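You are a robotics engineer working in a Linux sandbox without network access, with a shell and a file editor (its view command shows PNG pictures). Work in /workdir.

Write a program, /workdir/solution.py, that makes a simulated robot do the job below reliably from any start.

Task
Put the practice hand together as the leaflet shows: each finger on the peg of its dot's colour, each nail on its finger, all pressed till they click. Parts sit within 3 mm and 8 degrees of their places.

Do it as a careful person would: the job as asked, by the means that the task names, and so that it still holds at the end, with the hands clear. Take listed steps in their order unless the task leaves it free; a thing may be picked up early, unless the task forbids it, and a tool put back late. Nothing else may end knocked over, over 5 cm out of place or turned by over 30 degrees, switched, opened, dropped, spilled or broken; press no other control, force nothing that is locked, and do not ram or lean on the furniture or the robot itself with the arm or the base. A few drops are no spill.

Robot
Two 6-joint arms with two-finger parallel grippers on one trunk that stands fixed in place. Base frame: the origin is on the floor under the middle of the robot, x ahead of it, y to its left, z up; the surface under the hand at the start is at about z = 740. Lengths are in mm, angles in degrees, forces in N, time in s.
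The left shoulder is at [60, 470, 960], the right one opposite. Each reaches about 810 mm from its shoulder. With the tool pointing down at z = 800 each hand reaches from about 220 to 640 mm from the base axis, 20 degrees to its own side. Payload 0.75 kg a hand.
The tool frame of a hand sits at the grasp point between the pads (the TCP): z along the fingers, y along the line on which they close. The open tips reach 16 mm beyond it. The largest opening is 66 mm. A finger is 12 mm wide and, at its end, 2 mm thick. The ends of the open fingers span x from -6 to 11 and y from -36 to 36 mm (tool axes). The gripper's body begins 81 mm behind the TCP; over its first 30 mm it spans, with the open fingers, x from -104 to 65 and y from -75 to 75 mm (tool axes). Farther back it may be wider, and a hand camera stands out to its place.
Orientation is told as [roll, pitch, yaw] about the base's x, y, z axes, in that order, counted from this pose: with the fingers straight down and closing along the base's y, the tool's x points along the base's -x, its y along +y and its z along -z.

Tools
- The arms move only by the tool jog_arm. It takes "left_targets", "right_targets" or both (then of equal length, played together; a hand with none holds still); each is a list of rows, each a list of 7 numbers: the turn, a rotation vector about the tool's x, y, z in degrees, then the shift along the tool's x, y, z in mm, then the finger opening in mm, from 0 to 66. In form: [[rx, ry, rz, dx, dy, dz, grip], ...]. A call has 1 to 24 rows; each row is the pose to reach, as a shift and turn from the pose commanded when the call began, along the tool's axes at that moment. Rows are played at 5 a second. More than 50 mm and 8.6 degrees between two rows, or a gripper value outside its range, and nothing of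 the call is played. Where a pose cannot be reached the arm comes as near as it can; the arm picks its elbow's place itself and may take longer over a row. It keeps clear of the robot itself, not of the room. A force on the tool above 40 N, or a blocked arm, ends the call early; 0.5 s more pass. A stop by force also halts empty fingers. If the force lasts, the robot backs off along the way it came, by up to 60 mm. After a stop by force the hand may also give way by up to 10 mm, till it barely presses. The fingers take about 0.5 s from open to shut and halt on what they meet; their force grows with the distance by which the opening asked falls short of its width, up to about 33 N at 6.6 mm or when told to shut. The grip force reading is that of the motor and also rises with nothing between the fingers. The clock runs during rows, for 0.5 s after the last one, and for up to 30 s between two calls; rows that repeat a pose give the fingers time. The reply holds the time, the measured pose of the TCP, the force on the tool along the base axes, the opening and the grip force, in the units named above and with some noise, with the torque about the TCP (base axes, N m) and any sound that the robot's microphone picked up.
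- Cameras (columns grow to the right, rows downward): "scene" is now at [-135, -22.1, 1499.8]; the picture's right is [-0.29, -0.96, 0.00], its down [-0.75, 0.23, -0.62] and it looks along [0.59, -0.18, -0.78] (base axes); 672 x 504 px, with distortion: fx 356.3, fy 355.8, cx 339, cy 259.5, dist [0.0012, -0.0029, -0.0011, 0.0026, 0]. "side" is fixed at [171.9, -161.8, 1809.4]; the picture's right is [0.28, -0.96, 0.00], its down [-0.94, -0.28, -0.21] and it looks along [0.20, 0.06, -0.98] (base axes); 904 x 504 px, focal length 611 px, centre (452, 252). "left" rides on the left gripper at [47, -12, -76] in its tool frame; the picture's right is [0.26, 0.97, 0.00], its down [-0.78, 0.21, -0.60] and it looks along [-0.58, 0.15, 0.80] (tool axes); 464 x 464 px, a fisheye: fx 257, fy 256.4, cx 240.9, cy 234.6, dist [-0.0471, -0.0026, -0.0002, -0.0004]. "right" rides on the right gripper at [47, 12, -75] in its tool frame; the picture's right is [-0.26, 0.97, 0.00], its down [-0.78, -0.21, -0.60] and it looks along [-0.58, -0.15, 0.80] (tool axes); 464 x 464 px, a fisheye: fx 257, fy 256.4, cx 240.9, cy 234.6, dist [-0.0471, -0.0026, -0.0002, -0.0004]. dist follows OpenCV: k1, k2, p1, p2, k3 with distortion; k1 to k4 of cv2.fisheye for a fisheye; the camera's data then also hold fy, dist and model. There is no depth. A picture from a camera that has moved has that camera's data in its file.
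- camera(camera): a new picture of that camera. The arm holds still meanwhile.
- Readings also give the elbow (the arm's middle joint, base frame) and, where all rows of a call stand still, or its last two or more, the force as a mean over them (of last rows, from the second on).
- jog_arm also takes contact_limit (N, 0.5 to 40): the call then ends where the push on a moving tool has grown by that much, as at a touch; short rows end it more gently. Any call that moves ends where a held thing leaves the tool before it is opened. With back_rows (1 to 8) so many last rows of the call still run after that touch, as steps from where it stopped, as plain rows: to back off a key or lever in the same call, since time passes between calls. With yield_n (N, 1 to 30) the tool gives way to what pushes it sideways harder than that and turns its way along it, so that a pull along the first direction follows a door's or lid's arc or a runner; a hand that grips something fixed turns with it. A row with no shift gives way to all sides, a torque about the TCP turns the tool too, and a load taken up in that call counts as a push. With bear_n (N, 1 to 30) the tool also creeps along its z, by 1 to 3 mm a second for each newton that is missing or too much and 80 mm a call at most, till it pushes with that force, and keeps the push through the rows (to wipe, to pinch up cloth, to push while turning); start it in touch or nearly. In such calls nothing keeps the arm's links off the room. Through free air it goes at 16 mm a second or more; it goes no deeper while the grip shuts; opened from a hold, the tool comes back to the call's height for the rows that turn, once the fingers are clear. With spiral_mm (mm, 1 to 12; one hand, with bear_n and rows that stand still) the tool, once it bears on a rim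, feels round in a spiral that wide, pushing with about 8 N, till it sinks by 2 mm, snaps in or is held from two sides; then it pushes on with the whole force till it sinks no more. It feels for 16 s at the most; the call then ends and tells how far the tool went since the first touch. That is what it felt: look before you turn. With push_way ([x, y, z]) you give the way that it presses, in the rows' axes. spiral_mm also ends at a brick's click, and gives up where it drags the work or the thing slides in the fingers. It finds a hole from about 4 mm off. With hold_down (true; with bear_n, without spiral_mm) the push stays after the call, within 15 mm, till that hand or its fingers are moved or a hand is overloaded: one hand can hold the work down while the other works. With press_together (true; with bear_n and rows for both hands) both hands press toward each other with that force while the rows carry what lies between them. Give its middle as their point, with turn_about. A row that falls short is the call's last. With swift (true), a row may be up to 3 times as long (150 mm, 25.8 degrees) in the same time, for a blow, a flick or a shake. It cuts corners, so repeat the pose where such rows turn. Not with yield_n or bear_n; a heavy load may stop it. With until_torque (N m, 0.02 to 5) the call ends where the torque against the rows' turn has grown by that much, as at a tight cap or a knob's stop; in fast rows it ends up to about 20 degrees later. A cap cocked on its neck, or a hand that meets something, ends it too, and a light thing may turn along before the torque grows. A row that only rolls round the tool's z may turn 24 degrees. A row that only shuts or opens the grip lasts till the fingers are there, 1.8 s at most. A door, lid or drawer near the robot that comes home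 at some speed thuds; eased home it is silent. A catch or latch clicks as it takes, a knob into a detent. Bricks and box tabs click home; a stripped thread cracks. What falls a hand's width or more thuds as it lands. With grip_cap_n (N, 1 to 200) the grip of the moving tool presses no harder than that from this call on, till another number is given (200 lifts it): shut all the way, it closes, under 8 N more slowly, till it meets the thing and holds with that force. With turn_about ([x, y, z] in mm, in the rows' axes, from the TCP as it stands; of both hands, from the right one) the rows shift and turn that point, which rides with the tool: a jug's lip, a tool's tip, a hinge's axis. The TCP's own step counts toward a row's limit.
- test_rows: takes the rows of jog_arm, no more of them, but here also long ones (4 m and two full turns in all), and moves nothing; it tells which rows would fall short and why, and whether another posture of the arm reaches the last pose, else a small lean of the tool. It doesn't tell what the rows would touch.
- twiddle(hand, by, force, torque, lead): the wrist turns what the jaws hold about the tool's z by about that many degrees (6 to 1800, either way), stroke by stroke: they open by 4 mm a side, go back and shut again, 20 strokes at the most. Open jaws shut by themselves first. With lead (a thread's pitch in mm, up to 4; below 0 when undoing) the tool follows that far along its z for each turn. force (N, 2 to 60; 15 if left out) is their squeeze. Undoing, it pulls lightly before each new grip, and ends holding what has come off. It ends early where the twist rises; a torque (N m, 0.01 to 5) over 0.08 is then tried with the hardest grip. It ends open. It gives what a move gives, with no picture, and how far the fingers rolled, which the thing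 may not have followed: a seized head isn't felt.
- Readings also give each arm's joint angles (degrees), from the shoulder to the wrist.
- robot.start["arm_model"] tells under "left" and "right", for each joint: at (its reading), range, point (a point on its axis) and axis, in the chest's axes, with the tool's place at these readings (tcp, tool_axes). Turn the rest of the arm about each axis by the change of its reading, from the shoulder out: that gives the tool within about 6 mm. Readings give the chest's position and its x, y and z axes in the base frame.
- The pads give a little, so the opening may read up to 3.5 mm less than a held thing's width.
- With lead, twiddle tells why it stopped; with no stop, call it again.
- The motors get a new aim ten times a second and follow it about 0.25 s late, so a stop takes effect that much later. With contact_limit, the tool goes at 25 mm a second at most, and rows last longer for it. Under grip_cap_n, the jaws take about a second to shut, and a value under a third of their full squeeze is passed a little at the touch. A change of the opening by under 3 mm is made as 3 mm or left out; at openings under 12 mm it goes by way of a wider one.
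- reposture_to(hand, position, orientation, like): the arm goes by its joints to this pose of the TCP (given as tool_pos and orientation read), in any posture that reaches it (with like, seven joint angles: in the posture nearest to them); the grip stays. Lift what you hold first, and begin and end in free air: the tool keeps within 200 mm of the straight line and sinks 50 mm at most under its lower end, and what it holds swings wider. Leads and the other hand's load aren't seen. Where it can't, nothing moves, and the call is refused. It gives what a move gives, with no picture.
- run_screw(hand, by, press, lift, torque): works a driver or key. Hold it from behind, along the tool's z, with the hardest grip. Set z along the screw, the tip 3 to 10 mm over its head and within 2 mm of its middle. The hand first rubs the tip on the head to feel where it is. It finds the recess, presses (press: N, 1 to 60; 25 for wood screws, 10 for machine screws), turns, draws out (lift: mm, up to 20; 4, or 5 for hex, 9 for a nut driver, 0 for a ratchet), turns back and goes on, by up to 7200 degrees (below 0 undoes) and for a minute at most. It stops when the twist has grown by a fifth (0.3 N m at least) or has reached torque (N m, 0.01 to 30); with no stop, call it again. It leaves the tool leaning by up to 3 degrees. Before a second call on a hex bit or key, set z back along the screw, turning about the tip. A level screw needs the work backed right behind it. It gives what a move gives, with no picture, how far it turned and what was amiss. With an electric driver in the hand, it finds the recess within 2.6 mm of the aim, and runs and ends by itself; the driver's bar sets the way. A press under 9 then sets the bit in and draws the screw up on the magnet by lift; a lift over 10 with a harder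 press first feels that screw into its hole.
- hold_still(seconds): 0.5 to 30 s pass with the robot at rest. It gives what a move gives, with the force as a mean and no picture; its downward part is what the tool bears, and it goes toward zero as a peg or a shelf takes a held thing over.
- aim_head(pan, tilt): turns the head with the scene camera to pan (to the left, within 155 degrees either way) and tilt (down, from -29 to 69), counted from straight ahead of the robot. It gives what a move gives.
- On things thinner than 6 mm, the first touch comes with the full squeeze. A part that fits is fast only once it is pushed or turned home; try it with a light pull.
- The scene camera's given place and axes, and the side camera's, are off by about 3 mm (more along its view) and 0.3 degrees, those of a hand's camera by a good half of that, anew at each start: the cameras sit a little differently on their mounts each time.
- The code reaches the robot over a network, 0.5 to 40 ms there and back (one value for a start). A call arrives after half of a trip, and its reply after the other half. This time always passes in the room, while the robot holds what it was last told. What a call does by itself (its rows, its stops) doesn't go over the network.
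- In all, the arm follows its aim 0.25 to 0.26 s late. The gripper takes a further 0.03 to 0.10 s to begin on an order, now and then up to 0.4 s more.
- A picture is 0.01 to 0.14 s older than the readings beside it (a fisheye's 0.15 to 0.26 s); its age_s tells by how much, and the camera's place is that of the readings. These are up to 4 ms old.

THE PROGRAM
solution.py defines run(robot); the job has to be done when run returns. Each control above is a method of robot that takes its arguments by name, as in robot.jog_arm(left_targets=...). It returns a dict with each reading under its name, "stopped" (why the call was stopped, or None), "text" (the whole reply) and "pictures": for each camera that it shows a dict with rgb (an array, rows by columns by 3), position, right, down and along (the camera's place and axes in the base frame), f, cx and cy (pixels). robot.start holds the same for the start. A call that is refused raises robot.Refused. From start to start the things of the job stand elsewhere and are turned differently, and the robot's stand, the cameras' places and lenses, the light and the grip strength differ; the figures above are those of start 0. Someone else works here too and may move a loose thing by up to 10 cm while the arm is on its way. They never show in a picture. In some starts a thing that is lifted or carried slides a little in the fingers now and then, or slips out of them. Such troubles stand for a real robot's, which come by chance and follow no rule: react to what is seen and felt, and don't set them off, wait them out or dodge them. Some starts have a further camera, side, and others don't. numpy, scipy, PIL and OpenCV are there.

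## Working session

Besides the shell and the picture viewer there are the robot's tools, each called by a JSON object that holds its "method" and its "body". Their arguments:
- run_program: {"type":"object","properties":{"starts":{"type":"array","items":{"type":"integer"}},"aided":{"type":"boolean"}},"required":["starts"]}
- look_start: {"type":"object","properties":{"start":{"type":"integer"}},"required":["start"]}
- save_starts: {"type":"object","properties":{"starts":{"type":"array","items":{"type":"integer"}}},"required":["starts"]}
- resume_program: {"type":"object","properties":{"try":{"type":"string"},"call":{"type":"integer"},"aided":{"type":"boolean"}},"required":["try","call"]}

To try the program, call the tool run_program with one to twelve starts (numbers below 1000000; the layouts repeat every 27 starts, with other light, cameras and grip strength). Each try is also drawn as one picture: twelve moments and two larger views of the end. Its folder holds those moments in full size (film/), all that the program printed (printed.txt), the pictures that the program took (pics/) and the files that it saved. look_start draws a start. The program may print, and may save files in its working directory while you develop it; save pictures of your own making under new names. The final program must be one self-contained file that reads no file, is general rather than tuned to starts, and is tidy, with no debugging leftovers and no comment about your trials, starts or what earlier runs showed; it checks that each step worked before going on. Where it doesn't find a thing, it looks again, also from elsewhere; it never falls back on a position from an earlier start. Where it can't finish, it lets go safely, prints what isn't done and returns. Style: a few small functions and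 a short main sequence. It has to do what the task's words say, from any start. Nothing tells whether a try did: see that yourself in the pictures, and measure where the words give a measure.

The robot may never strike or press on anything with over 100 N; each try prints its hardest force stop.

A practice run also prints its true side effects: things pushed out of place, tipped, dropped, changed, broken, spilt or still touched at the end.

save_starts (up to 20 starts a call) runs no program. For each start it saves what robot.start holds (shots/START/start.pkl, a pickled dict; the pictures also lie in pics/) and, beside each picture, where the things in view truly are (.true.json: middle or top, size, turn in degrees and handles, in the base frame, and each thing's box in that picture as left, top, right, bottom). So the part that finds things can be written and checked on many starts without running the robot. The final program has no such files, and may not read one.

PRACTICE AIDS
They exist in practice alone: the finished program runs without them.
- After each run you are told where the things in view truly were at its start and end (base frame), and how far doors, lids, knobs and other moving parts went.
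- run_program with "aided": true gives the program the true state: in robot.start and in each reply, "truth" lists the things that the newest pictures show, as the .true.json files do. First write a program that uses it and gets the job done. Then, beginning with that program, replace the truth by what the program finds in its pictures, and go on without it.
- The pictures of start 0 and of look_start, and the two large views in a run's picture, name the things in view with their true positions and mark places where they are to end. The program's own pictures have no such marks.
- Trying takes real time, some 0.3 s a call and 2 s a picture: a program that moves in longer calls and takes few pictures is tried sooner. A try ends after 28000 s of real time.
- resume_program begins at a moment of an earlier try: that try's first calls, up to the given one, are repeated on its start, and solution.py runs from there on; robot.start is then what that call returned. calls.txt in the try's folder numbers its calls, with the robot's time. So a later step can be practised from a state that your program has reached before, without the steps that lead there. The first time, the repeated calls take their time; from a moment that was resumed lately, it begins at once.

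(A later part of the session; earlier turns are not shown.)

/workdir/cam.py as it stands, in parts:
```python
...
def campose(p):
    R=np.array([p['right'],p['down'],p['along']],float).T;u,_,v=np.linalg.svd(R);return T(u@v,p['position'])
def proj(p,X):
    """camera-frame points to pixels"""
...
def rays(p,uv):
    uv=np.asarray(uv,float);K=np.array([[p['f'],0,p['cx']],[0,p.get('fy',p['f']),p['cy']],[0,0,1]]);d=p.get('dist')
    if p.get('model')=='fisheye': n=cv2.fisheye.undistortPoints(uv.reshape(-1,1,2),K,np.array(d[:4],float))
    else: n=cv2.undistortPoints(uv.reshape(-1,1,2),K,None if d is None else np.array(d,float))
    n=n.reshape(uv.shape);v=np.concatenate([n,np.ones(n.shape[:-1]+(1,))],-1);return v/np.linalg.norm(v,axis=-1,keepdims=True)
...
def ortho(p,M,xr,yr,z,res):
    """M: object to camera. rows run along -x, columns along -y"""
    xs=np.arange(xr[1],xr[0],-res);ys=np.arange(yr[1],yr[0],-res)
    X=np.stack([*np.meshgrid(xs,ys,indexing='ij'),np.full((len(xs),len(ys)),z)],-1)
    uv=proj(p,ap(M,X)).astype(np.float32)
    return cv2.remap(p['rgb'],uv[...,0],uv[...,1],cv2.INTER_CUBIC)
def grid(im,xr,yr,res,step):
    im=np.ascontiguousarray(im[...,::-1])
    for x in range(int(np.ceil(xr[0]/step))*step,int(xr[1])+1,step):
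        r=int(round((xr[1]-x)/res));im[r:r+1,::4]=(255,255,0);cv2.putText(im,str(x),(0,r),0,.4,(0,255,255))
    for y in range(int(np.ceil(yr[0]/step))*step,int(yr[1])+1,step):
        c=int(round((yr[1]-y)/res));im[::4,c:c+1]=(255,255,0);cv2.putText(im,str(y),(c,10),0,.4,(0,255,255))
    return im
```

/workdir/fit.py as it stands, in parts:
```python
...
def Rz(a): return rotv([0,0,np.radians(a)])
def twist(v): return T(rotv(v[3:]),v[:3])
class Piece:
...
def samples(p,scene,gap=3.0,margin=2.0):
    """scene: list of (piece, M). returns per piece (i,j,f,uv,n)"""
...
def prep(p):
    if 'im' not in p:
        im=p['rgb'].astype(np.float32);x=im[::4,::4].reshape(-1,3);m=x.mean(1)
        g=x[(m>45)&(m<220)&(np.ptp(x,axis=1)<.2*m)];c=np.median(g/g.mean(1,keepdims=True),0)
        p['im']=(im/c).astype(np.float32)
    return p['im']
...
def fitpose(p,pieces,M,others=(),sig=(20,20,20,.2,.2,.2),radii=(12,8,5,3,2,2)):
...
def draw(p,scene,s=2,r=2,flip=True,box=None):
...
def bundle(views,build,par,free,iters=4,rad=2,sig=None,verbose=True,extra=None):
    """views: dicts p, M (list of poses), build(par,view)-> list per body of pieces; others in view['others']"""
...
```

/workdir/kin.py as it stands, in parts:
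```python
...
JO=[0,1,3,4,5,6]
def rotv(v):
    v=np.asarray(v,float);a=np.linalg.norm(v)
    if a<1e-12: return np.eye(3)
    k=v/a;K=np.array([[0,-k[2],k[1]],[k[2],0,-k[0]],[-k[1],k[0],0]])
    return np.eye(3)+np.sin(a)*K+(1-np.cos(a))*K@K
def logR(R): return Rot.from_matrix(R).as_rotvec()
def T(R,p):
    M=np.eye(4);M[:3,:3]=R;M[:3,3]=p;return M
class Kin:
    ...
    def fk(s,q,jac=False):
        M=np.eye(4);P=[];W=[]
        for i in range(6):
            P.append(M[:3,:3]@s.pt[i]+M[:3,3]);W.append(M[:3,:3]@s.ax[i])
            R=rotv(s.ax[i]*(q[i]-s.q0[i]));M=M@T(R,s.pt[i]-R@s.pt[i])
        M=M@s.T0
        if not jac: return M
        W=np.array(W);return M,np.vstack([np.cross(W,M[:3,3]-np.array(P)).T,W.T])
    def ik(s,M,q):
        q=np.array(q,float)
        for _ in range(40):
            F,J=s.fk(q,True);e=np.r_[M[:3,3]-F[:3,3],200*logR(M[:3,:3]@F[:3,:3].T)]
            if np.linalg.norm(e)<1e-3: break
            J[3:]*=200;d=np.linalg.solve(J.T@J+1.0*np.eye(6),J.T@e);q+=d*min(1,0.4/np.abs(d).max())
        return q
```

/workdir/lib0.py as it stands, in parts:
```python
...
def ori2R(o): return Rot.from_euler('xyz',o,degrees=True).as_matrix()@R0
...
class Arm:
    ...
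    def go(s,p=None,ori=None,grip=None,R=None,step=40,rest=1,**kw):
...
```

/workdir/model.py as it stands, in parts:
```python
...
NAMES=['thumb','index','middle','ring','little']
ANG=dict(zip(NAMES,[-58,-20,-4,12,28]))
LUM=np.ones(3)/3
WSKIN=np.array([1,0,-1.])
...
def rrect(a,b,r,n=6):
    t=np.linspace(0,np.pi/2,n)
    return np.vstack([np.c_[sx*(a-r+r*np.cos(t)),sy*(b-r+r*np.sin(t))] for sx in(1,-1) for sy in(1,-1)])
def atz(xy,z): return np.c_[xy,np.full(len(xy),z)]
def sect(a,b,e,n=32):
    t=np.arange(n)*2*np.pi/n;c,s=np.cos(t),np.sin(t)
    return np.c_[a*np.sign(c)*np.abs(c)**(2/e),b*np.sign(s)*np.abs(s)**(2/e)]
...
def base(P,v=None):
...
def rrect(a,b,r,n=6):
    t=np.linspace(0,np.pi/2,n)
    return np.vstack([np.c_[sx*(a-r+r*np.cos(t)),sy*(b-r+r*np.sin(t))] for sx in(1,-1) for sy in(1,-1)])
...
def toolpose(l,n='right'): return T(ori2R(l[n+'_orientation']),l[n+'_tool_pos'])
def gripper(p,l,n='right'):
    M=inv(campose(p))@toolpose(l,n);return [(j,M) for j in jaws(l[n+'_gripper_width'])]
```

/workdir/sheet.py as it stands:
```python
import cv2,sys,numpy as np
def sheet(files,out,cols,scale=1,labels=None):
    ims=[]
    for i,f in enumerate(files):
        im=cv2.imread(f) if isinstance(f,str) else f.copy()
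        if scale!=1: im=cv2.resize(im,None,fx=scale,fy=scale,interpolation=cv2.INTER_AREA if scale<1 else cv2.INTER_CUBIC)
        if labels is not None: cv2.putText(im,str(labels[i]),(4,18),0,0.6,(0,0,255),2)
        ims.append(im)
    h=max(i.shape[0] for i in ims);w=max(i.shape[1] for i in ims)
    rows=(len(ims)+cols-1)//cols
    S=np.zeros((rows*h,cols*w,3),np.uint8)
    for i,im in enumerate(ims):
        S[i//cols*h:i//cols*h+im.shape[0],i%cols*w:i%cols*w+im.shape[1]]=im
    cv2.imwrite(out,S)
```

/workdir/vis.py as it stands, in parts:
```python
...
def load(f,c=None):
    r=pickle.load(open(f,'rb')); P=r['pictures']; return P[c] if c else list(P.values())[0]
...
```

```bash
cd /workdir; cat > ba_base2.py <<'E'
from model import *
import pickle,time
from sheet import sheet
np.set_printoptions(precision=2,suppress=True,linewidth=200)
P,views=pickle.load(open('ba_base.pkl','rb'))
P['pb']=0.01;P['pv']=0.01;P['pl']=10.5;P['pw']=2.8
for n in NAMES: P[n+'a']=ANG[n]
free=[k for k in P if k not in('pa','cx','ca','cb','T','pb','pv','wx') and k not in [n+'a' for n in NAMES]]
sd=bundle(views,base,P,free,iters=10,rad=2,verbose=True)
print({k:round(float(P[k]),2) for k in P})
r=np.concatenate([v['r'] for v in views]);nm=np.concatenate([v['names'] for v in views]);ss=np.concatenate([[v['s']]*len(v['r']) for v in views])
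for n in np.unique(nm): print(n,[(np.median(r[(nm==n)&(ss==s)]).round(2),np.median(np.abs(r[(nm==n)&(ss==s)])).round(2)) for s in (0,4,10)])
ims=[draw(v['p'],[(b,v['M']) for b in base(P)]+v['others'],s=4,box=(100,60,350,310)) for v in (views[21],views[44+30])]
sheet(ims,'view/a.png',2,1)
for v in views: v['p'].pop('im')
pickle.dump((P,views),open('ba_base2.pkl','wb'))
E
python3 ba_base2.py | sed 's/np.float64//g' | tail -12
cat > an5.py <<'E'
from model import *
from kin import *
import pickle
from scipy.optimize import least_squares
np.set_printoptions(precision=2,suppress=True,linewidth=200)
P,views=pickle.load(open('ba_base2.pkl','rb'))
for s in (0,4,10):
    st=pickle.load(open(f'runs/006_start{s}/log.pkl','rb'))['start'];K=Kin(st,'right');V=[v for v in views if v['s']==s]
    X=[inv(toolpose(v['e']['last']))@campose(v['p']) for v in V];X0=T(Rot.from_matrix([x[:3,:3] for x in X]).mean().as_matrix(),np.mean([x[:3,3] for x in X],0))
    print('mount',X0[:3,3],np.std([x[:3,3] for x in X],0))
    Q=[K.ik(campose(v['p'])@inv(X0),np.radians(v['e']['last']['right_joint angles'])[JO]) for v in V]
    true=[v['B']@inv(v['M']) for v in V]
    err=lambda A,B:np.r_[A[:3,3]-B[:3,3],np.degrees(logR(A[:3,:3]@B[:3,:3].T))]
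    E=np.array([err(t@inv(X0),campose(v['p'])@inv(X0)) for t,v in zip(true,V)]);print(s,'raw',E.mean(0),E.std(0))
    dq=np.degrees([K.ik(t@inv(X0),q)-q for t,q in zip(true,Q)]);print('dq',dq.mean(0),dq.std(0))
    def f(x): return np.concatenate([err(K.fk(q+np.radians(x[:6]))@X0@twist(np.r_[x[6:9],np.radians(x[9:12])]),T(np.eye(3),x[12:15])@t)*[1,1,1,3,3,3] for q,t in zip(Q,true)]+[x*.1])
    o=least_squares(f,np.zeros(15));print('fit',o.x,(o.fun[:-15].reshape(-1,6)/[1,1,1,3,3,3]).std(0))
    if s==0:
        for v,q,d in list(zip(V,Q,dq))[::2]: print(np.degrees(q).round(0),d,np.degrees(K.ik(T(v['e']['cmd'][1],v['e']['cmd'][0]),q)-q))
E
python3 an5.py
```

```text
it 8 n 54852 mad 0.127 step 0.181
it 9 n 54856 mad 0.127 step 0.177
{'T': 12.0, 'pr': 17.76, 'pb': 0.01, 'pa': 125.0, 'pl': 10.7, 'pw': 2.64, 'ph': 7.21, 'pv': 0.01, 'e': 3.36, 'we': 2.62, 'te': 3.53, 'thumbx': 23.85, 'thumby': 68.17, 'thumba': -58.0, 'indexx': -30.32, 'indexy': 29.6, 'indexa': -20.0, 'middlex': -36.04, 'middley': 2.61, 'middlea': -4.0, 'ringx': -34.15, 'ringy': -24.92, 'ringa': 12.0, 'littlex': -24.62, 'littley': -50.84, 'littlea': 28.0, 's0x': -19.16, 's0y': -6.49, 's0z': 7.77, 's0a': 39.11, 's0b': 5.07, 's0k': 1.13, 's0q': 9.79, 's1x': -9.82, 's1y': -8.66, 's1z': 7.97, 's1a': 42.06, 's1b': 13.49, 's1k': 2.48, 's1q': 2.6, 's2x': -7.75, 's2y': -8.93, 's2z': 8.09, 's2a': 42.39, 's2b': 17.24, 's2k': 2.57, 's2q': 3.58, 's3x': 16.05, 's3y': -8.24, 's3z': 8.85, 's3a': 44.69, 's3b': 19.67, 's3k': -1.01, 's3q': -2.08, 's4x': 40.38, 's4y': -8.1, 's4z': 10.1, 's4a': 43.81, 's4b': 21.11, 's4k': -0.03, 's4q': -4.88, 's5x': 67.06, 's5y': -6.66, 's5z': 11.97, 's5a': 39.5, 's5b': 21.17, 's5k': -1.54, 's5q': -2.5, 's6x': 91.06, 's6y': -4.1, 's6z': 14.13, 's6a': 28.15, 's6b': 20.36, 's6k': 1.01, 's6q': -0.28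, 'wy': -4.17, 'wz': 17.49, 'wa': 28.99, 'wb': 19.2, 'wx': 116.0, 'cx': 124.0, 'ca': 30.0, 'cb': 20.0, 't0x': 32.95, 't0y': 53.5, 't0z': 8.79, 't0a': 10.46, 't0b': 8.25, 't1x': 52.66, 't1y': 19.27, 't1z': 13.81, 't1a': 21.87, 't1b': 11.21, 't0r': -58.1, 't1r': -46.32}
indexpeg [((-0.13), (0.27)), ((-0.08), (0.22)), ((-0.08), (0.25))]
littlepeg [((0.06), (0.23)), ((0.07), (0.21)), ((0.08), (0.22))]
middlepeg [((-0.0), (0.23)), ((0.04), (0.22)), ((0.05), (0.23))]
palm [((-0.04), (0.15)), ((0.04), (0.15)), ((0.02), (0.14))]
plate [((0.02), (0.09)), ((-0.01), (0.09)), ((-0.0), (0.08))]
ringpeg [((-0.02), (0.23)), ((0.04), (0.21)), ((0.05), (0.21))]
stump [((-0.06), (0.18)), ((0.02), (0.2)), ((0.03), (0.19))]
thumbpeg [((-0.01), (0.14)), ((0.06), (0.14)), ((-0.01), (0.14))]
wrist [((-0.02), (0.2)), ((0.03), (0.19)), ((0.02), (0.19))]
mount [ 47.06  12.7  -75.58] [0.51 0.59 0.23]
0 raw [-0.08 -3.24 -1.    0.31  1.67 -4.48] [1.31 1.77 1.06 0.5  0.55 0.23]
dq [-0.77  0.45 -0.55  1.27  1.24  3.29] [0.25 0.31 0.58 0.32 0.39 0.44]
fit [-0.45  0.16 -0.08  1.32  1.11  2.64  2.03 -0.56 -2.49 -0.27 -0.45  0.81 -3.12  1.89  2.14] [0.35 0.56 0.35 0.13 0.08 0.06]
[43. 23. 94. -7. 55. 55.] [-0.37  0.56 -0.49  0.81  1.07  3.9 ] [-0.19 -0.31  0.28 -0.58 -0.22  0.42]
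[ 41.  23. 102.  -6.  36.  39.] [-0.5   0.24 -0.01  0.86  0.69  3.88] [ 0.22 -0.84  0.49 -1.17 -0.61  1.14]
[35. 34. 78. -4. 62. 57.] [-0.49  0.66 -0.93  1.04  1.37  3.65] [ 0.31  0.06  0.13 -0.22 -0.23  0.37]
[32. 36. 78. 10. 72. 50.] [-0.53  0.57 -0.85  1.11  1.34  3.67] [ 0.07  0.    0.43 -0.32 -0.24 -0.  ]
[36. 42. 71.  9. 76. 86.] [-0.62  0.95 -1.43  0.99  1.71  3.67] [-0.03  0.11  0.4  -0.12 -0.29  0.32]
[ 37.  34.  80. -12.  73. 109.] [-0.61  0.84 -1.17  0.96  1.55  3.46] [ 0.24 -1.13  0.37 -0.38  0.34  0.67]
[ 31.  26.  89.  13.  59. 125.] [-0.85  0.89 -1.34  1.03  1.8   3.49] [ 0.15 -1.17  0.38 -0.46 -0.36  0.31]
[ 26.  30.  83.   7.  66. 119.] [-0.88  0.81 -1.35  1.24  1.71  3.32] [ 0.11  0.16 -0.12 -0.47  0.05  0.27]
[28. 44. 67. 13. 80. 76.] [-0.64  1.03 -1.72  1.15  1.85  3.72] [-0.18  0.28 -0.36 -0.48  0.24  0.01]
[36. 39. 78.  7. 73. 90.] [-0.56  0.77 -1.15  0.9   1.55  3.66] [ 0.19  0.06  0.25 -0.47  0.01  0.52]
[34. 31. 91. -6. 56. 28.] [-0.63  0.19  0.01  1.28  0.67  3.32] [-0.01 -1.34  0.35 -0.62 -0.14 -0.09]
[36. 30. 85.  7. 60. 37.] [-0.46  0.37 -0.46  1.01  1.03  3.77] [ 0.08  0.31 -0.3  -0.3   0.44  0.19]
[32. 41. 62.  0. 89. 11.] [-0.6   0.42 -0.64  1.35  1.26  3.44] [ 0.2   0.28  0.09 -0.3  -0.25  0.09]
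[ 30.  21. 107.  20.  41. -23.] [-0.92  0.04  0.35  2.    0.59  2.59] [ 0.03 -1.18  0.55 -0.53 -0.32  0.27]
[ 27.  39.  76.  10.  69. -34.] [-0.89  0.09  0.02  1.67  0.93  2.94] [-0.11 -0.02  0.43  0.01 -0.75 -0.39]
[ 31.  35.  86.  16.  54. -31.] [-0.89  0.01  0.38  1.87  0.57  2.72] [-0.22 -1.39  0.9  -0.35 -0.85 -0.04]
[ 22.  27.  91.  19.  64. -97.] [-1.22  0.38 -0.38  1.7   1.59  2.59] [ 0.06 -1.11  0.21 -0.41 -0.12  0.16]
[ 37.  29.  87.  -0.  67. -72.] [-1.04 -0.16  0.48  1.54  0.69  2.92] [ 0.16 -1.33  0.51 -0.43 -0.11  0.07]
[  37.   49.   58.    0.   83. -111.] [-0.98  0.6  -0.85  1.34  1.68  2.97] [ 0.02  0.07  0.27 -0.37 -0.09 -0.24]
[  32.   36.   75.    7.   78. -115.] [-1.2   0.31 -0.3   1.54  1.4   2.71] [ 0.02 -1.14  0.06 -0.29  0.01  0.06]
[  38.   27.   94.   -1.   45. -149.] [-1.11  0.39 -0.41  1.51  1.37  2.74] [ 0.12 -1.25  0.98 -0.34 -0.52  0.16]
[  44.   39.   78.  -14.   67. -129.] [-0.99  0.51 -0.65  1.22  1.52  3.03] [-0.32  0.49 -0.4  -0.33  0.25 -0.36]
mount [ 47.01  12.36 -75.57] [0.53 0.46 0.25]
4 raw [-1.84 -0.17  0.54  1.66  0.53 -4.83] [1.78 1.5  0.84 0.55 0.43 0.16]
dq [-0.53 -0.7   1.13  1.83 -1.14  3.38] [0.32 0.27 0.47 0.4  0.39 0.6 ]
fit [-0.48 -0.08  0.18  1.88 -0.79  1.69 -0.05 -0.35 -2.2  -0.31 -1.01  1.41  1.92  2.23  1.22] [0.33 0.52 0.26 0.09 0.07 0.07]
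mount [ 47.25  12.71 -75.56] [0.69 0.58 0.28]
10 raw [ 1.31  0.69 -1.69 -1.23 -1.17  5.22] [1.49 1.53 0.99 0.49 0.46 0.16]
dq [ 0.76  0.21  0.04 -1.93 -0.67 -3.4 ] [0.14 0.15 0.24 0.24 0.12 0.28]
fit [ 0.64  0.38 -0.63 -1.92 -0.15 -2.1  -0.8   1.56  0.21 -0.13  0.89 -1.11  2.78  0.36  2.55] [0.34 0.49 0.25 0.08 0.06 0.06]
```

View /workdir/view/a.png

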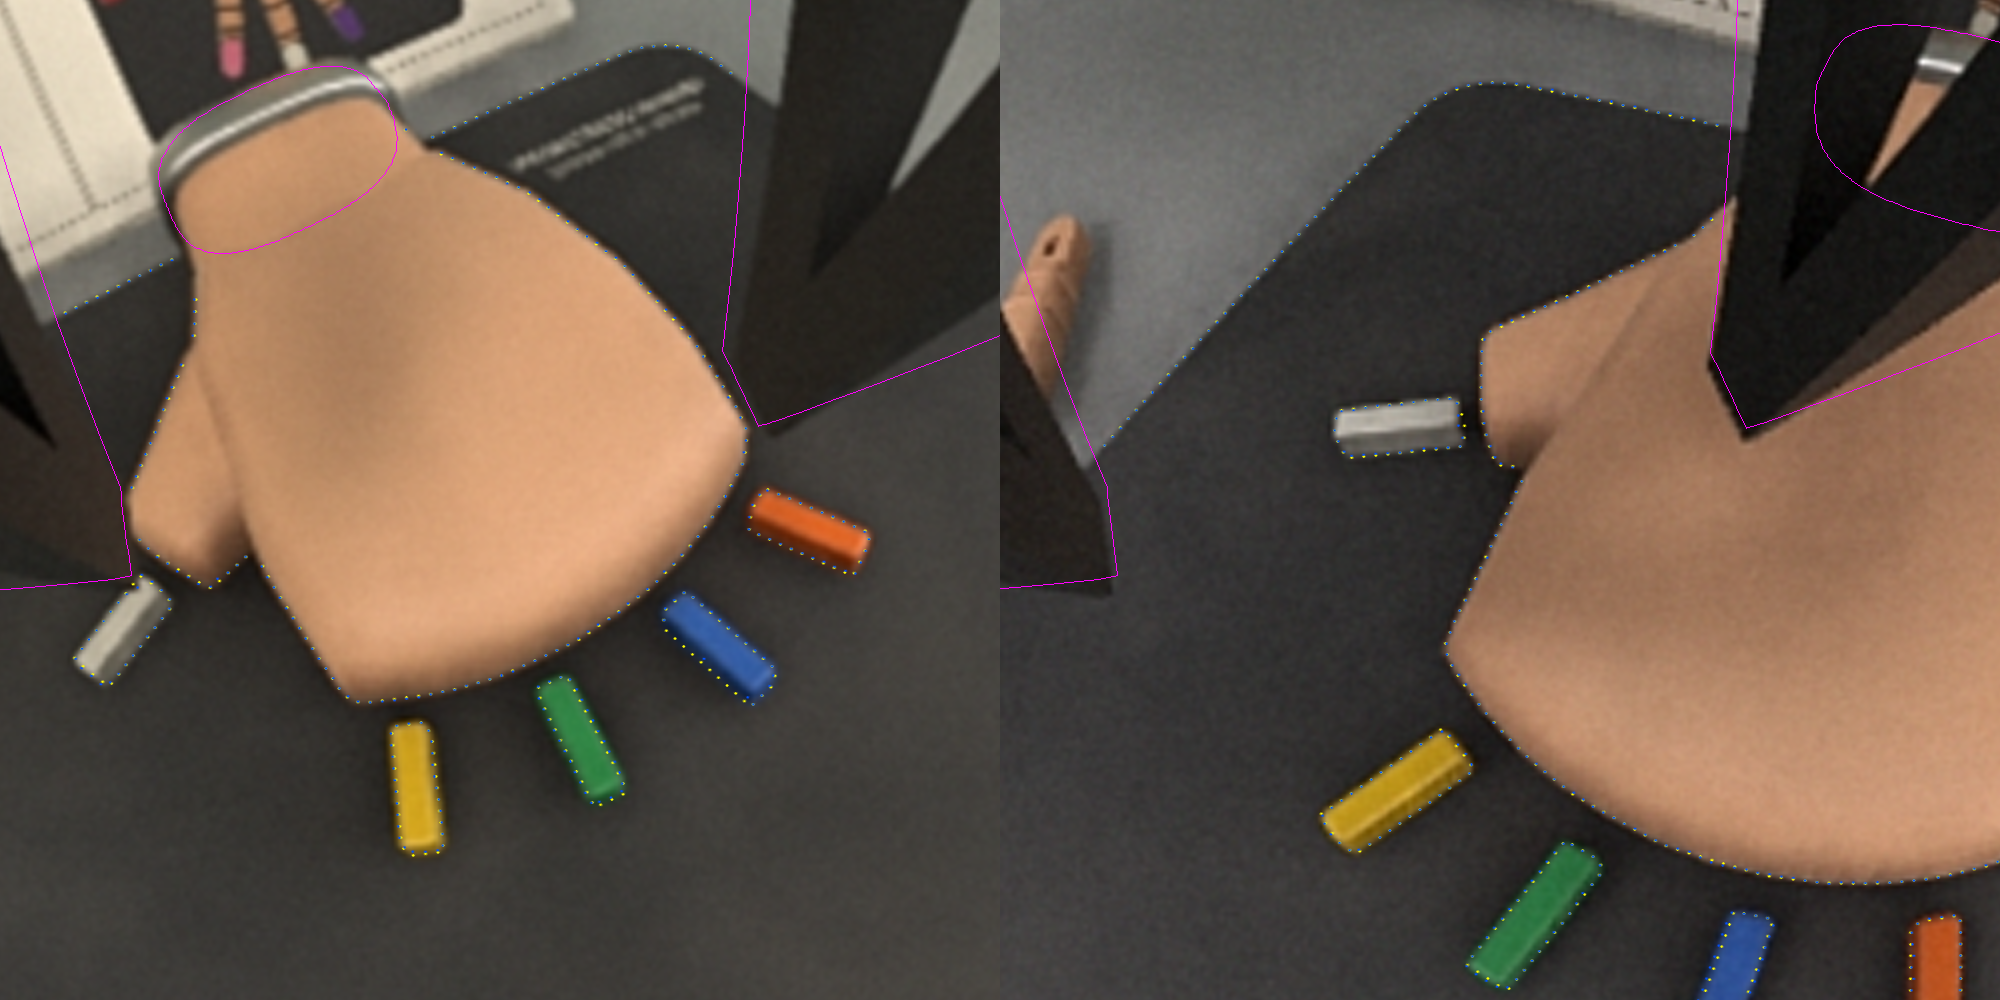

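```bash
cd /workdir; cat lib0.py > solution.py; cat >> solution.py <<'E'
def run(robot):
    R=Arm(robot,'right');L=Arm(robot,'left')
    log=[]
    rng=np.random.default_rng(0)
    def pic(tag,A):
        A.last=robot.hold_still(seconds=0.5)
        r=robot.camera(camera=A.name); log.append(dict(tag=tag,arm=A.name,pic=r['pictures'][A.name],last={k:v for k,v in A.last.items() if k not in('pictures',)},cmd=(A.p.copy(),A.R.copy())))
    T={t['name']:t for t in robot.start['truth']}
    home={'right':[300,-400,950],'left':[300,400,950]}
    for A in (R,L): A.go(home[A.name],[0,0,0])
    try:
      for A in (R,L):
        A.go([350,-330 if A is R else 230,900])
        for g in (66,50,36,24,16,8,0): A.go(grip=g,rest=3);pic('jaw',A)
        A.go(home[A.name],grip=66)
      for n in ['thumb','index finger','middle finger','ring finger','little finger','white']:
        t=T['practice '+n if n!='white' else 'white false nail'];c=np.array(t['centre'])
        A=R if c[1]<0 else L
        A.go([c[0]-20,c[1],900],[0,0,0])
        sg=1 if A is R else -1
        for yaw in [0,-45,-90,-45,0,45,90,135,180]:
          for k in range(2 if n!='white' else 5):
            ori=[rng.uniform(-15,15),rng.uniform(-30,10),sg*yaw+rng.uniform(-15,15)]
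            p=c+[rng.uniform(-25,10),rng.uniform(-20,20),rng.uniform(38,60)]
            if n=='white': p+=np.array([np.cos(np.radians(t['yaw']-4)),np.sin(np.radians(t['yaw']-4)),0])*(k-2)*40
            W=p-200*ori2R(ori)[:,2]
            if np.linalg.norm(W-[60,-470*sg,960])>575: continue
            A.go(p,ori);pic(n.split()[0],A)
        A.go([c[0]-20,c[1],900],[0,0,90*sg]);A.go(home[A.name],[0,0,0])
    finally:
        pickle.dump(dict(log=log,start={k:v for k,v in robot.start.items() if k!='pictures'}),open('log.pkl','wb'))
E
```

```text
(no output)
```

{"method": "run_program", "body": {"starts": [12,20], "aided": true}}

```text
start 12: the program ran to its end; ended at 415 s after 441 calls; force stops 0; side effects: none; picture: runs/009_start12/film.png
truly, at the start (base frame, mm): practice thumb middle [473.0, 64.0, 748.0], turned 128.0 degrees; red false nail middle [286.0, -533.0, 768.0], turned -54.0 degrees; practice index finger middle [344.0, 223.0, 748.0], turned -86.0 degrees; pink false nail middle [330.0, -422.0, 768.0], turned -92.0 degrees; practice middle finger middle [238.0, 16.0, 748.0], turned -49.0 degrees; white false nail middle [300.0, -496.0, 768.0], turned -108.0 degrees; practice ring finger middle [238.0, 124.0, 748.0], turned -83.0 degrees; purple false nail middle [270.0, -569.0, 768.0], turned -124.0 degrees; practice little finger middle [348.0, 46.0, 748.0], turned 99.0 degrees; teal false nail middle [316.0, -458.0, 768.0], turned -140.0 degrees; practice hand base middle [420.0, -200.0, 766.0], turned -90.0 degrees; practice hand leaflet middle [739.0, -124.0, 873.0], turned -101.0 degrees
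truly, at the end (base frame, mm): practice thumb middle [473.0, 64.0, 748.0], turned 128.0 degrees; red false nail middle [286.0, -533.0, 768.0], turned -54.0 degrees; practice index finger middle [344.0, 223.0, 748.0], turned -86.0 degrees; pink false nail middle [330.0, -422.0, 768.0], turned -92.0 degrees; practice middle finger middle [238.0, 16.0, 748.0], turned -49.0 degrees; white false nail middle [300.0, -496.0, 768.0], turned -108.0 degrees; practice ring finger middle [238.0, 124.0, 748.0], turned -83.0 degrees; purple false nail middle [270.0, -569.0, 768.0], turned -124.0 degrees; practice little finger middle [348.0, 46.0, 748.0], turned 99.0 degrees; teal false nail middle [316.0, -458.0, 768.0], turned -140.0 degrees; nail holder middle [305.0, -498.0, 755.0], turned -112.0 degrees; practice hand base middle [420.0, -200.0, 766.0], turned -90.0 degrees

start 20: the program ran to its end; ended at 407 s after 417 calls; force stops 0; side effects: none; picture: runs/009_start20/film.png
truly, at the start (base frame, mm): practice thumb middle [460.0, -86.0, 748.0], turned 177.0 degrees; red false nail middle [340.0, -659.0, 768.0], turned -21.0 degrees; practice index finger middle [449.0, 27.0, 748.0], turned 85.0 degrees; pink false nail middle [317.0, -542.0, 768.0], turned -59.0 degrees; practice middle finger middle [366.0, -156.0, 748.0], turned 98.0 degrees; white false nail middle [332.0, -621.0, 768.0], turned -75.0 degrees; practice ring finger middle [283.0, -78.0, 748.0], turned 69.0 degrees; purple false nail middle [347.0, -699.0, 768.0], turned -91.0 degrees; practice little finger middle [229.0, 83.0, 748.0], turned -130.0 degrees; teal false nail middle [325.0, -581.0, 768.0], turned -107.0 degrees; practice hand base middle [420.0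, -350.0, 766.0], turned -90.0 degrees
truly, at the end (base frame, mm): practice thumb middle [460.0, -86.0, 748.0], turned 177.0 degrees; red false nail middle [340.0, -659.0, 768.0], turned -21.0 degrees; practice index finger middle [447.0, 29.0, 748.0], turned 80.0 degrees; pink false nail middle [317.0, -542.0, 768.0], turned -59.0 degrees; practice middle finger middle [366.0, -156.0, 748.0], turned 98.0 degrees; white false nail middle [332.0, -621.0, 768.0], turned -75.0 degrees; practice ring finger middle [335.0, -78.0, 748.0], turned 71.0 degrees; purple false nail middle [347.0, -699.0, 768.0], turned -91.0 degrees; practice little finger middle [229.0, 83.0, 748.0], turned -130.0 degrees; teal false nail middle [325.0, -581.0, 768.0], turned -107.0 degrees; nail holder middle [337.0, -620.0, 755.0], turned -79.0 degrees; practice hand leaflet middle [703.0, -367.0, 873.0], turned -77.0 degrees
```

```bash
cd /workdir; cat > an6.py <<'E'
from model import *
import pickle
from sheet import sheet
D=pickle.load(open('runs/009_start12/log.pkl','rb'));TR={t['name'].replace('practice ','').split()[0]:t for t in D['start']['truth']}
ims=[]
for n in NAMES:
    t=TR[n];B=T(Rz(t['yaw']+90+ANG[n]),[*t['centre'][:2],740])
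    E=[e for e in D['log'] if e['tag']==n]
    C=[ap(inv(B),e['pic']['position']) for e in E]
    k=np.argmin([np.hypot(c[0],c[1])/c[2] for c in C]);p=E[k]['pic'];print(n,len(E),C[k].round())
    ims.append(grid(ortho(p,inv(campose(p))@B,(-55,55),(-20,20),15,.125),(-55,55),(-20,20),.125,10))
sheet(ims,'view/a.png',5)
E
python3 an6.py
```

```text
thumb 9 [-27. -26. 145.]
index 18 [-21.  20. 140.]
middle 18 [  7.   1. 144.]
ring 18 [ -1.   5. 178.]
little 17 [-19. -12. 142.]
```

View /workdir/view/a.png

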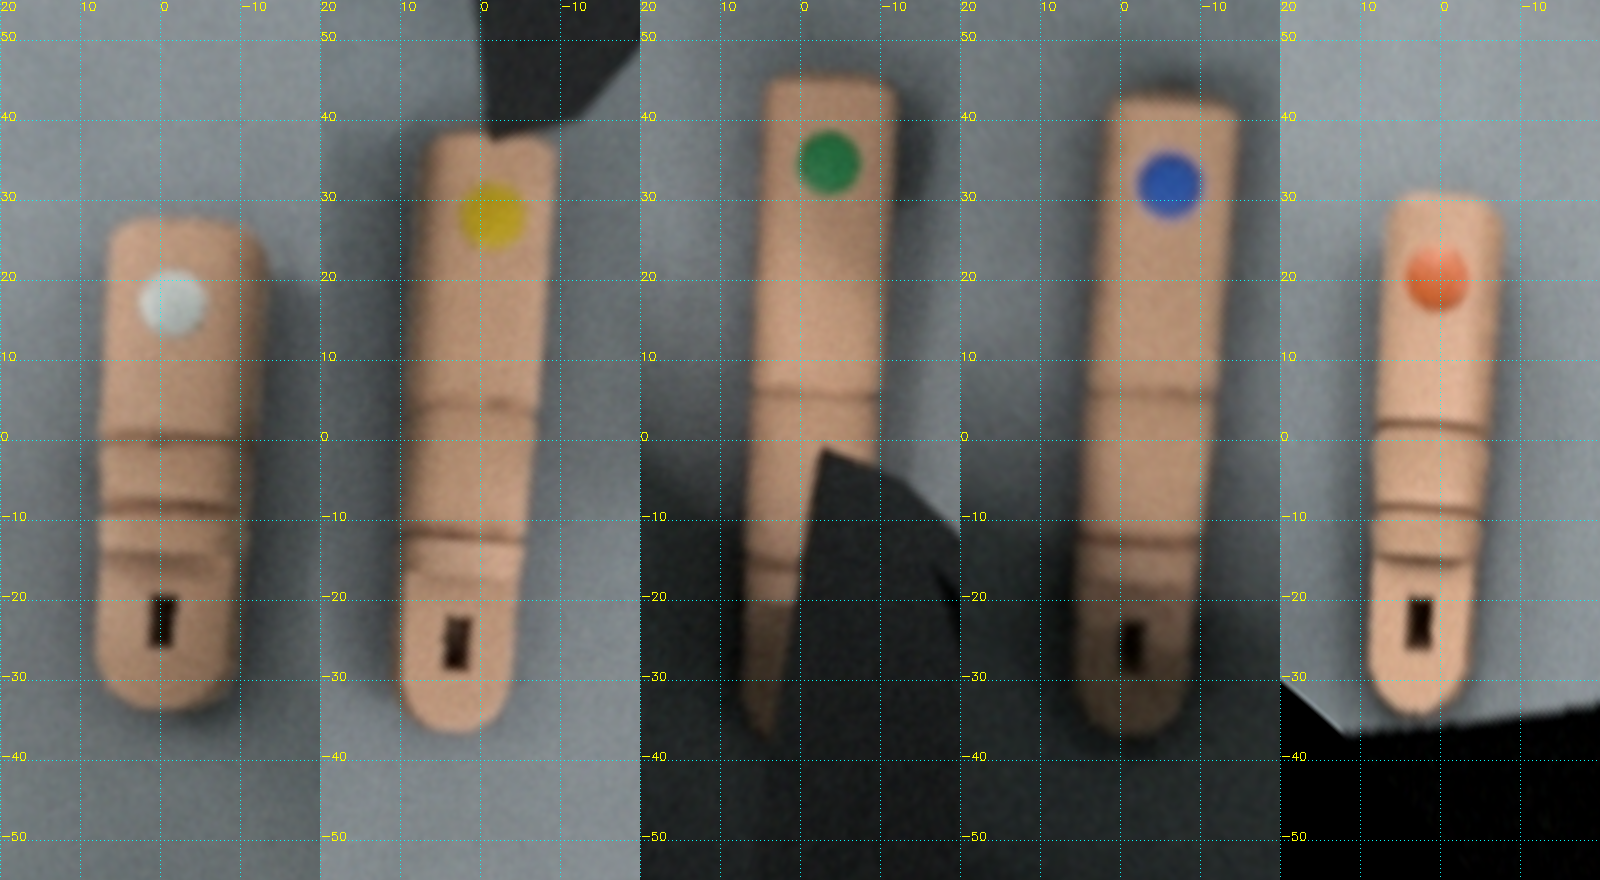

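```bash
cd /workdir; cat >> model.py <<'E'

FIN=dict(fe=3.0,h0=16.5,h1=15,hb=11.5,bed=20,dx=11,dz=16.6,dr=4,sx=10.5,sl=3.7,sw=1.7,tr=1.0,rc=1.0,be=3.0,bw=.85)
for n,L,a in zip(NAMES,[62,76,88,82,66],[10,8.5,8.5,8.2,7.5]): FIN.update({n+'L':L,n+'a0':a,n+'a1':a-1,n+'a2':a-1.3})
WDOT=dict(thumb=[-.7,0,1],index=[0,.7,-1],middle=[-1,.6,0],ring=[-1,0,.7],little=[.7,-.6,-.6])
def finger(P,n):
    L=P[n+'L'];a0,a1,a2=P[n+'a0'],P[n+'a1'],P[n+'a2'];x1=-L+P['bed']
    ring=lambda x,a,h,d=0:np.c_[np.full(32,x),sect(a-d,h/2-d,P['fe'])+[0,h/2]]
    body=np.vstack([ring(0,a0,P['h0'],P['rc']),ring(-1.5,a0,P['h0']),ring(x1,a1,P['h1'])])
    t=np.linspace(-np.pi/2,np.pi/2,13)
    def plan(k): 
        a=a2*k;r=a2*P['tr']
        return np.vstack([np.c_[-L+r-(r-a2*(1-k))*np.cos(t),a*np.sin(t)],[[x1+2,a1*k],[x1+2,-a1*k]]])
    tip=np.vstack([atz(plan(k),z) for k,z in[(.6,0),(.9,1.5),(1,5),(1,P['hb']-P['be']),(P['bw'],P['hb'])]])
    t=np.arange(20)*np.pi/10
    dot=atz(np.c_[-P['dx']+P['dr']*np.cos(t),P['dr']*np.sin(t)],P['dz'])
    slot=atz(rrect(P['sl'],P['sw'],0,1)+[-L+P['sx'],0],P['hb'])
    return [Piece(body,WSKIN,1,'body'),Piece(tip,WSKIN,1,'tip'),Piece(dot,WDOT[n],1.5,'dot'),Piece(slot,-LUM,1.5,'slot')]
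def shiftsearch(p,pcs,M,others,R=36):
    ims=prep(p)
    S=samples(p,[(b,M) for b in pcs]+others,gap=4)
    d=np.stack(np.meshgrid(*[np.arange(-R,R+1,2.)]*2),-1).reshape(-1,2);sc=np.zeros(len(d))
    for pc,s in zip(pcs,S):
        if s is None or not len(s[0]): continue
        f=cv2.GaussianBlur(ims@pc.w.astype(np.float32),(0,0),1.5);uv,n=s[3],s[4]
        g=lambda k:cv2.remap(f,(uv[None]+d[:,None]+k*n[None]).astype(np.float32),None,cv2.INTER_LINEAR)
        sc+=np.clip(g(-2.5)-g(2.5),-10,25).sum(1)
    k=d[sc.argmax()];c=proj(p,ap(M,pcs[0].V.mean(0)));a,b=rays(p,c),rays(p,c+k)
    return T(rotv(np.cross(a,b)),[0,0,0])@M
JAW=[(-4,0,16),(7,0,16),(-4,2,16),(7,2,16),(-28,6,-58),(-28,20,-58),(22,3,-24),(20,16,-24),(27,20,-45),(27,32,-45),(-28,12,-78),(-28,30,-78),(10,40,-70)]
E
cat > ba_fin.py <<'E'
from model import *
import pickle,time
from sheet import sheet
np.set_printoptions(precision=2,suppress=True,linewidth=200)
views=[];P=dict(FIN)
for s in (12,20):
    D=pickle.load(open(f'runs/009_start{s}/log.pkl','rb'))
    for e in D['log']:
        n=e['tag']
        if n not in NAMES or (s==20 and n=='ring'): continue
        t=[t for t in D['start']['truth'] if n in t['name']][0]
        B=T(Rz(t['yaw']+90+ANG[n]),[*t['centre'][:2],740])@T(np.eye(3),[P[n+'L']/2,0,0])
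        p=e['pic'];M=inv(campose(p))@B;G=gripper(p,e['last'],e['arm']);pcs=finger(P,n)
        try:
            M=shiftsearch(p,pcs,M,G);M,info=fitpose(p,pcs,M,G,sig=(5,5,3,.03,.03,.06),radii=(8,5,3,2))
        except ValueError: continue
        if info['inl']>70 and info['inl']>.55*info['all']: views.append(dict(p=p,M=M,others=G,s=s,key=n,B=B,e=e,info=info))
print([sum(v['key']==n for v in views) for n in NAMES])
free=[k for k in P if not k.endswith('L') and k!='bed']
b=lambda P,v:finger(P,v['key'])
for v in views: v['W']=[1e-2]*3+[300]*3
for rad in(3,2,2):
    sd=bundle(views,b,P,free,iters=4,rad=rad,verbose=rad==2)
print({k:(round(float(P[k]),2),round(float(d)*.3,2)) for k,d in zip(free,sd)})
r=np.concatenate([v['r'] for v in views]);nm=np.concatenate([v['names'] for v in views]);ss=np.concatenate([[v['key']]*len(v['r']) for v in views])
for n in np.unique(nm): print(n,np.array([(np.median(r[(nm==n)&(ss==s)]),np.median(np.abs(r[(nm==n)&(ss==s)]))) for s in NAMES]).ravel())
ims=[]
for v in views[::len(views)//8][:8]:
    c=proj(v['p'],ap(v['M'],[-35,0,10])).astype(int).clip(80,384)
    ims.append(draw(v['p'],[(x,v['M']) for x in b(P,v)]+v['others'],s=3,box=(c[0]-80,c[1]-80,c[0]+80,c[1]+80)))
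sheet(ims,'view/a.png',4,1)
for v in views: v['p'].pop('im')
pickle.dump((P,views),open('ba_fin.pkl','wb'))
E
time python3 ba_fin.py
```

```text
[22, 23, 35, 7, 15]
it 0 n 12266 mad 0.179 step 0.06
it 1 n 12263 mad 0.174 step 0.04
it 2 n 12259 mad 0.173 step 0.03
it 3 n 12249 mad 0.172 step 0.019
it 0 n 12260 mad 0.172 step 0.018
it 1 n 12254 mad 0.172 step 0.013
it 2 n 12259 mad 0.173 step 0.013
it 3 n 12264 mad 0.172 step 0.005
{'fe': (3.36, 0.02), 'h0': (16.73, 0.06), 'h1': (15.21, 0.06), 'hb': (11.33, 0.04), 'dx': (11.53, 0.02), 'dz': (16.94, 0.04), 'dr': (4.0, 0.0), 'sx': (11.66, 0.02), 'sl': (3.49, 0.01), 'sw': (1.63, 0.01), 'tr': (0.95, 0.01), 'rc': (1.53, 0.03), 'be': (1.44, 0.05), 'bw': (0.92, 0.0), 'thumba0': (9.99, 0.02), 'thumba1': (9.19, 0.02), 'thumba2': (8.78, 0.02), 'indexa0': (8.72, 0.01), 'indexa1': (7.92, 0.01), 'indexa2': (7.32, 0.02), 'middlea0': (8.75, 0.01), 'middlea1': (7.98, 0.01), 'middlea2': (7.4, 0.02), 'ringa0': (8.64, 0.03), 'ringa1': (7.95, 0.03), 'ringa2': (7.34, 0.05), 'littlea0': (7.67, 0.02), 'littlea1': (7.02, 0.02), 'littlea2': (6.24, 0.03)}
body [-0.02  0.21 -0.01  0.19 -0.02  0.17 -0.01  0.13  0.01  0.19]
dot [-0.09  0.12  0.07  0.14  0.03  0.14  0.2   0.2  -0.05  0.18]
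slot [ 0.01  0.16  0.03  0.13 -0.02  0.16  0.14  0.17 -0.05  0.14]
tip [0.01 0.16 0.01 0.22 0.   0.2  0.01 0.24 0.05 0.24]
real	0m10.946s
user	0m10.001s
sys	0m0.489s
```

View /workdir/view/a.png

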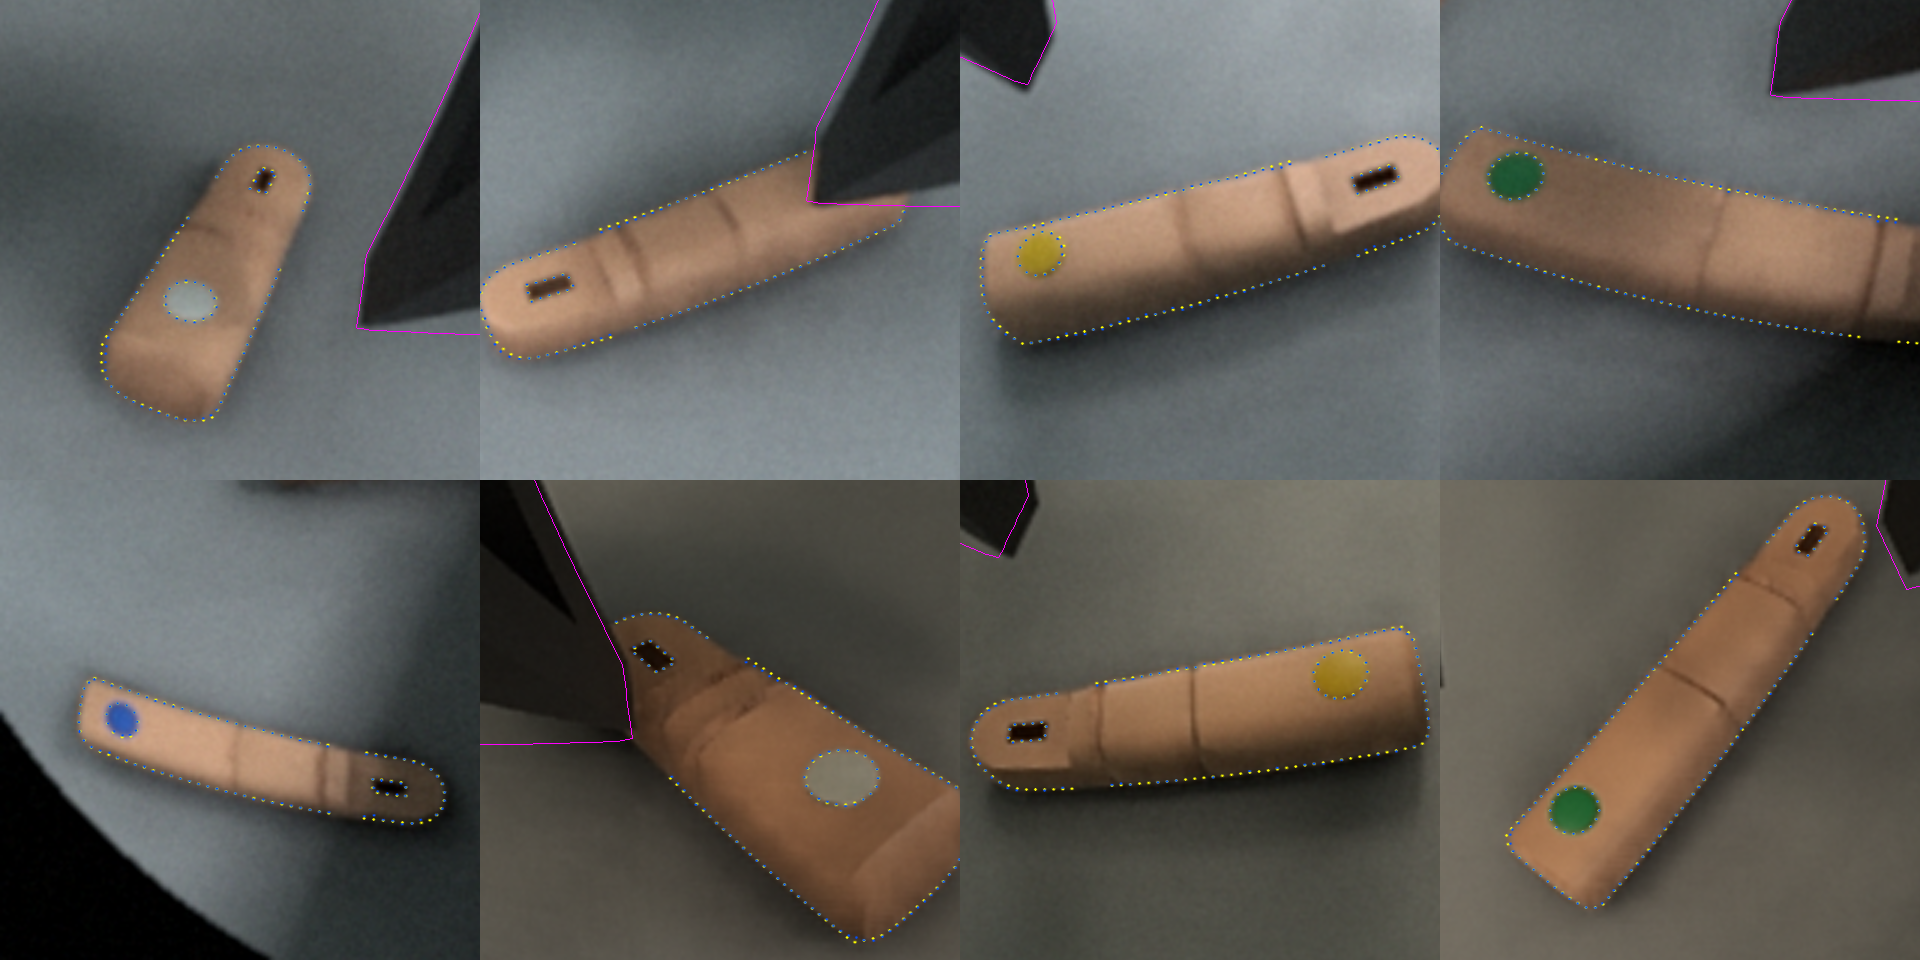

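```bash
cd /workdir; cat > an7.py <<'E'
from model import *
import pickle
from sheet import sheet
D=pickle.load(open('runs/009_start12/log.pkl','rb'));t=[t for t in D['start']['truth'] if 'white' in t['name']][0]
B=T(Rz(t['yaw']+90-4),[*t['centre'][:2],740])
E=[e for e in D['log'] if e['tag']=='white'];C=np.array([ap(inv(B),e['pic']['position']) for e in E])
print(C.round()[:45:1].tolist())
k=np.argmin([np.hypot(c[0]+30,c[1])/c[2] for c in C]);p=E[k]['pic']
a=grid(ortho(p,inv(campose(p))@B,(-35,35),(-115,115),30,.125),(-35,35),(-115,115),.125,10)
ims=[]
for k in (2,12,13,32,33,42):
    p=E[k]['pic'];c=proj(p,ap(inv(campose(p))@B,[0,0,25])).astype(int).clip(76,388)
    ims.append(cv2.resize(p['rgb'][c[1]-76:c[1]+76,c[0]-76:c[0]+76][::-1,::-1,::-1],None,fx=4,fy=4,interpolation=cv2.INTER_CUBIC))
sheet(ims,'view/b.png',3);b=cv2.imread('view/b.png');cv2.imwrite('view/a.png',np.vstack([a[:,:b.shape[1]],b]))
E
python3 an7.py | cut -c1-400
```

```text
[[-69.0, 62.0, 130.0], [-48.0, 40.0, 148.0], [-92.0, -2.0, 124.0], [-92.0, -6.0, 124.0], [-91.0, -6.0, 123.0], [-58.0, 185.0, 155.0], [-66.0, 145.0, 160.0], [-47.0, 124.0, 148.0], [-70.0, 86.0, 145.0], [-66.0, 25.0, 149.0], [-9.0, 223.0, 161.0], [1.0, 166.0, 149.0], [-20.0, 152.0, 138.0], [4.0, 79.0, 154.0], [-45.0, 74.0, 145.0], [-34.0, 179.0, 176.0], [-41.0, 146.0, 148.0], [-67.0, 99.0, 149.0], 
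```

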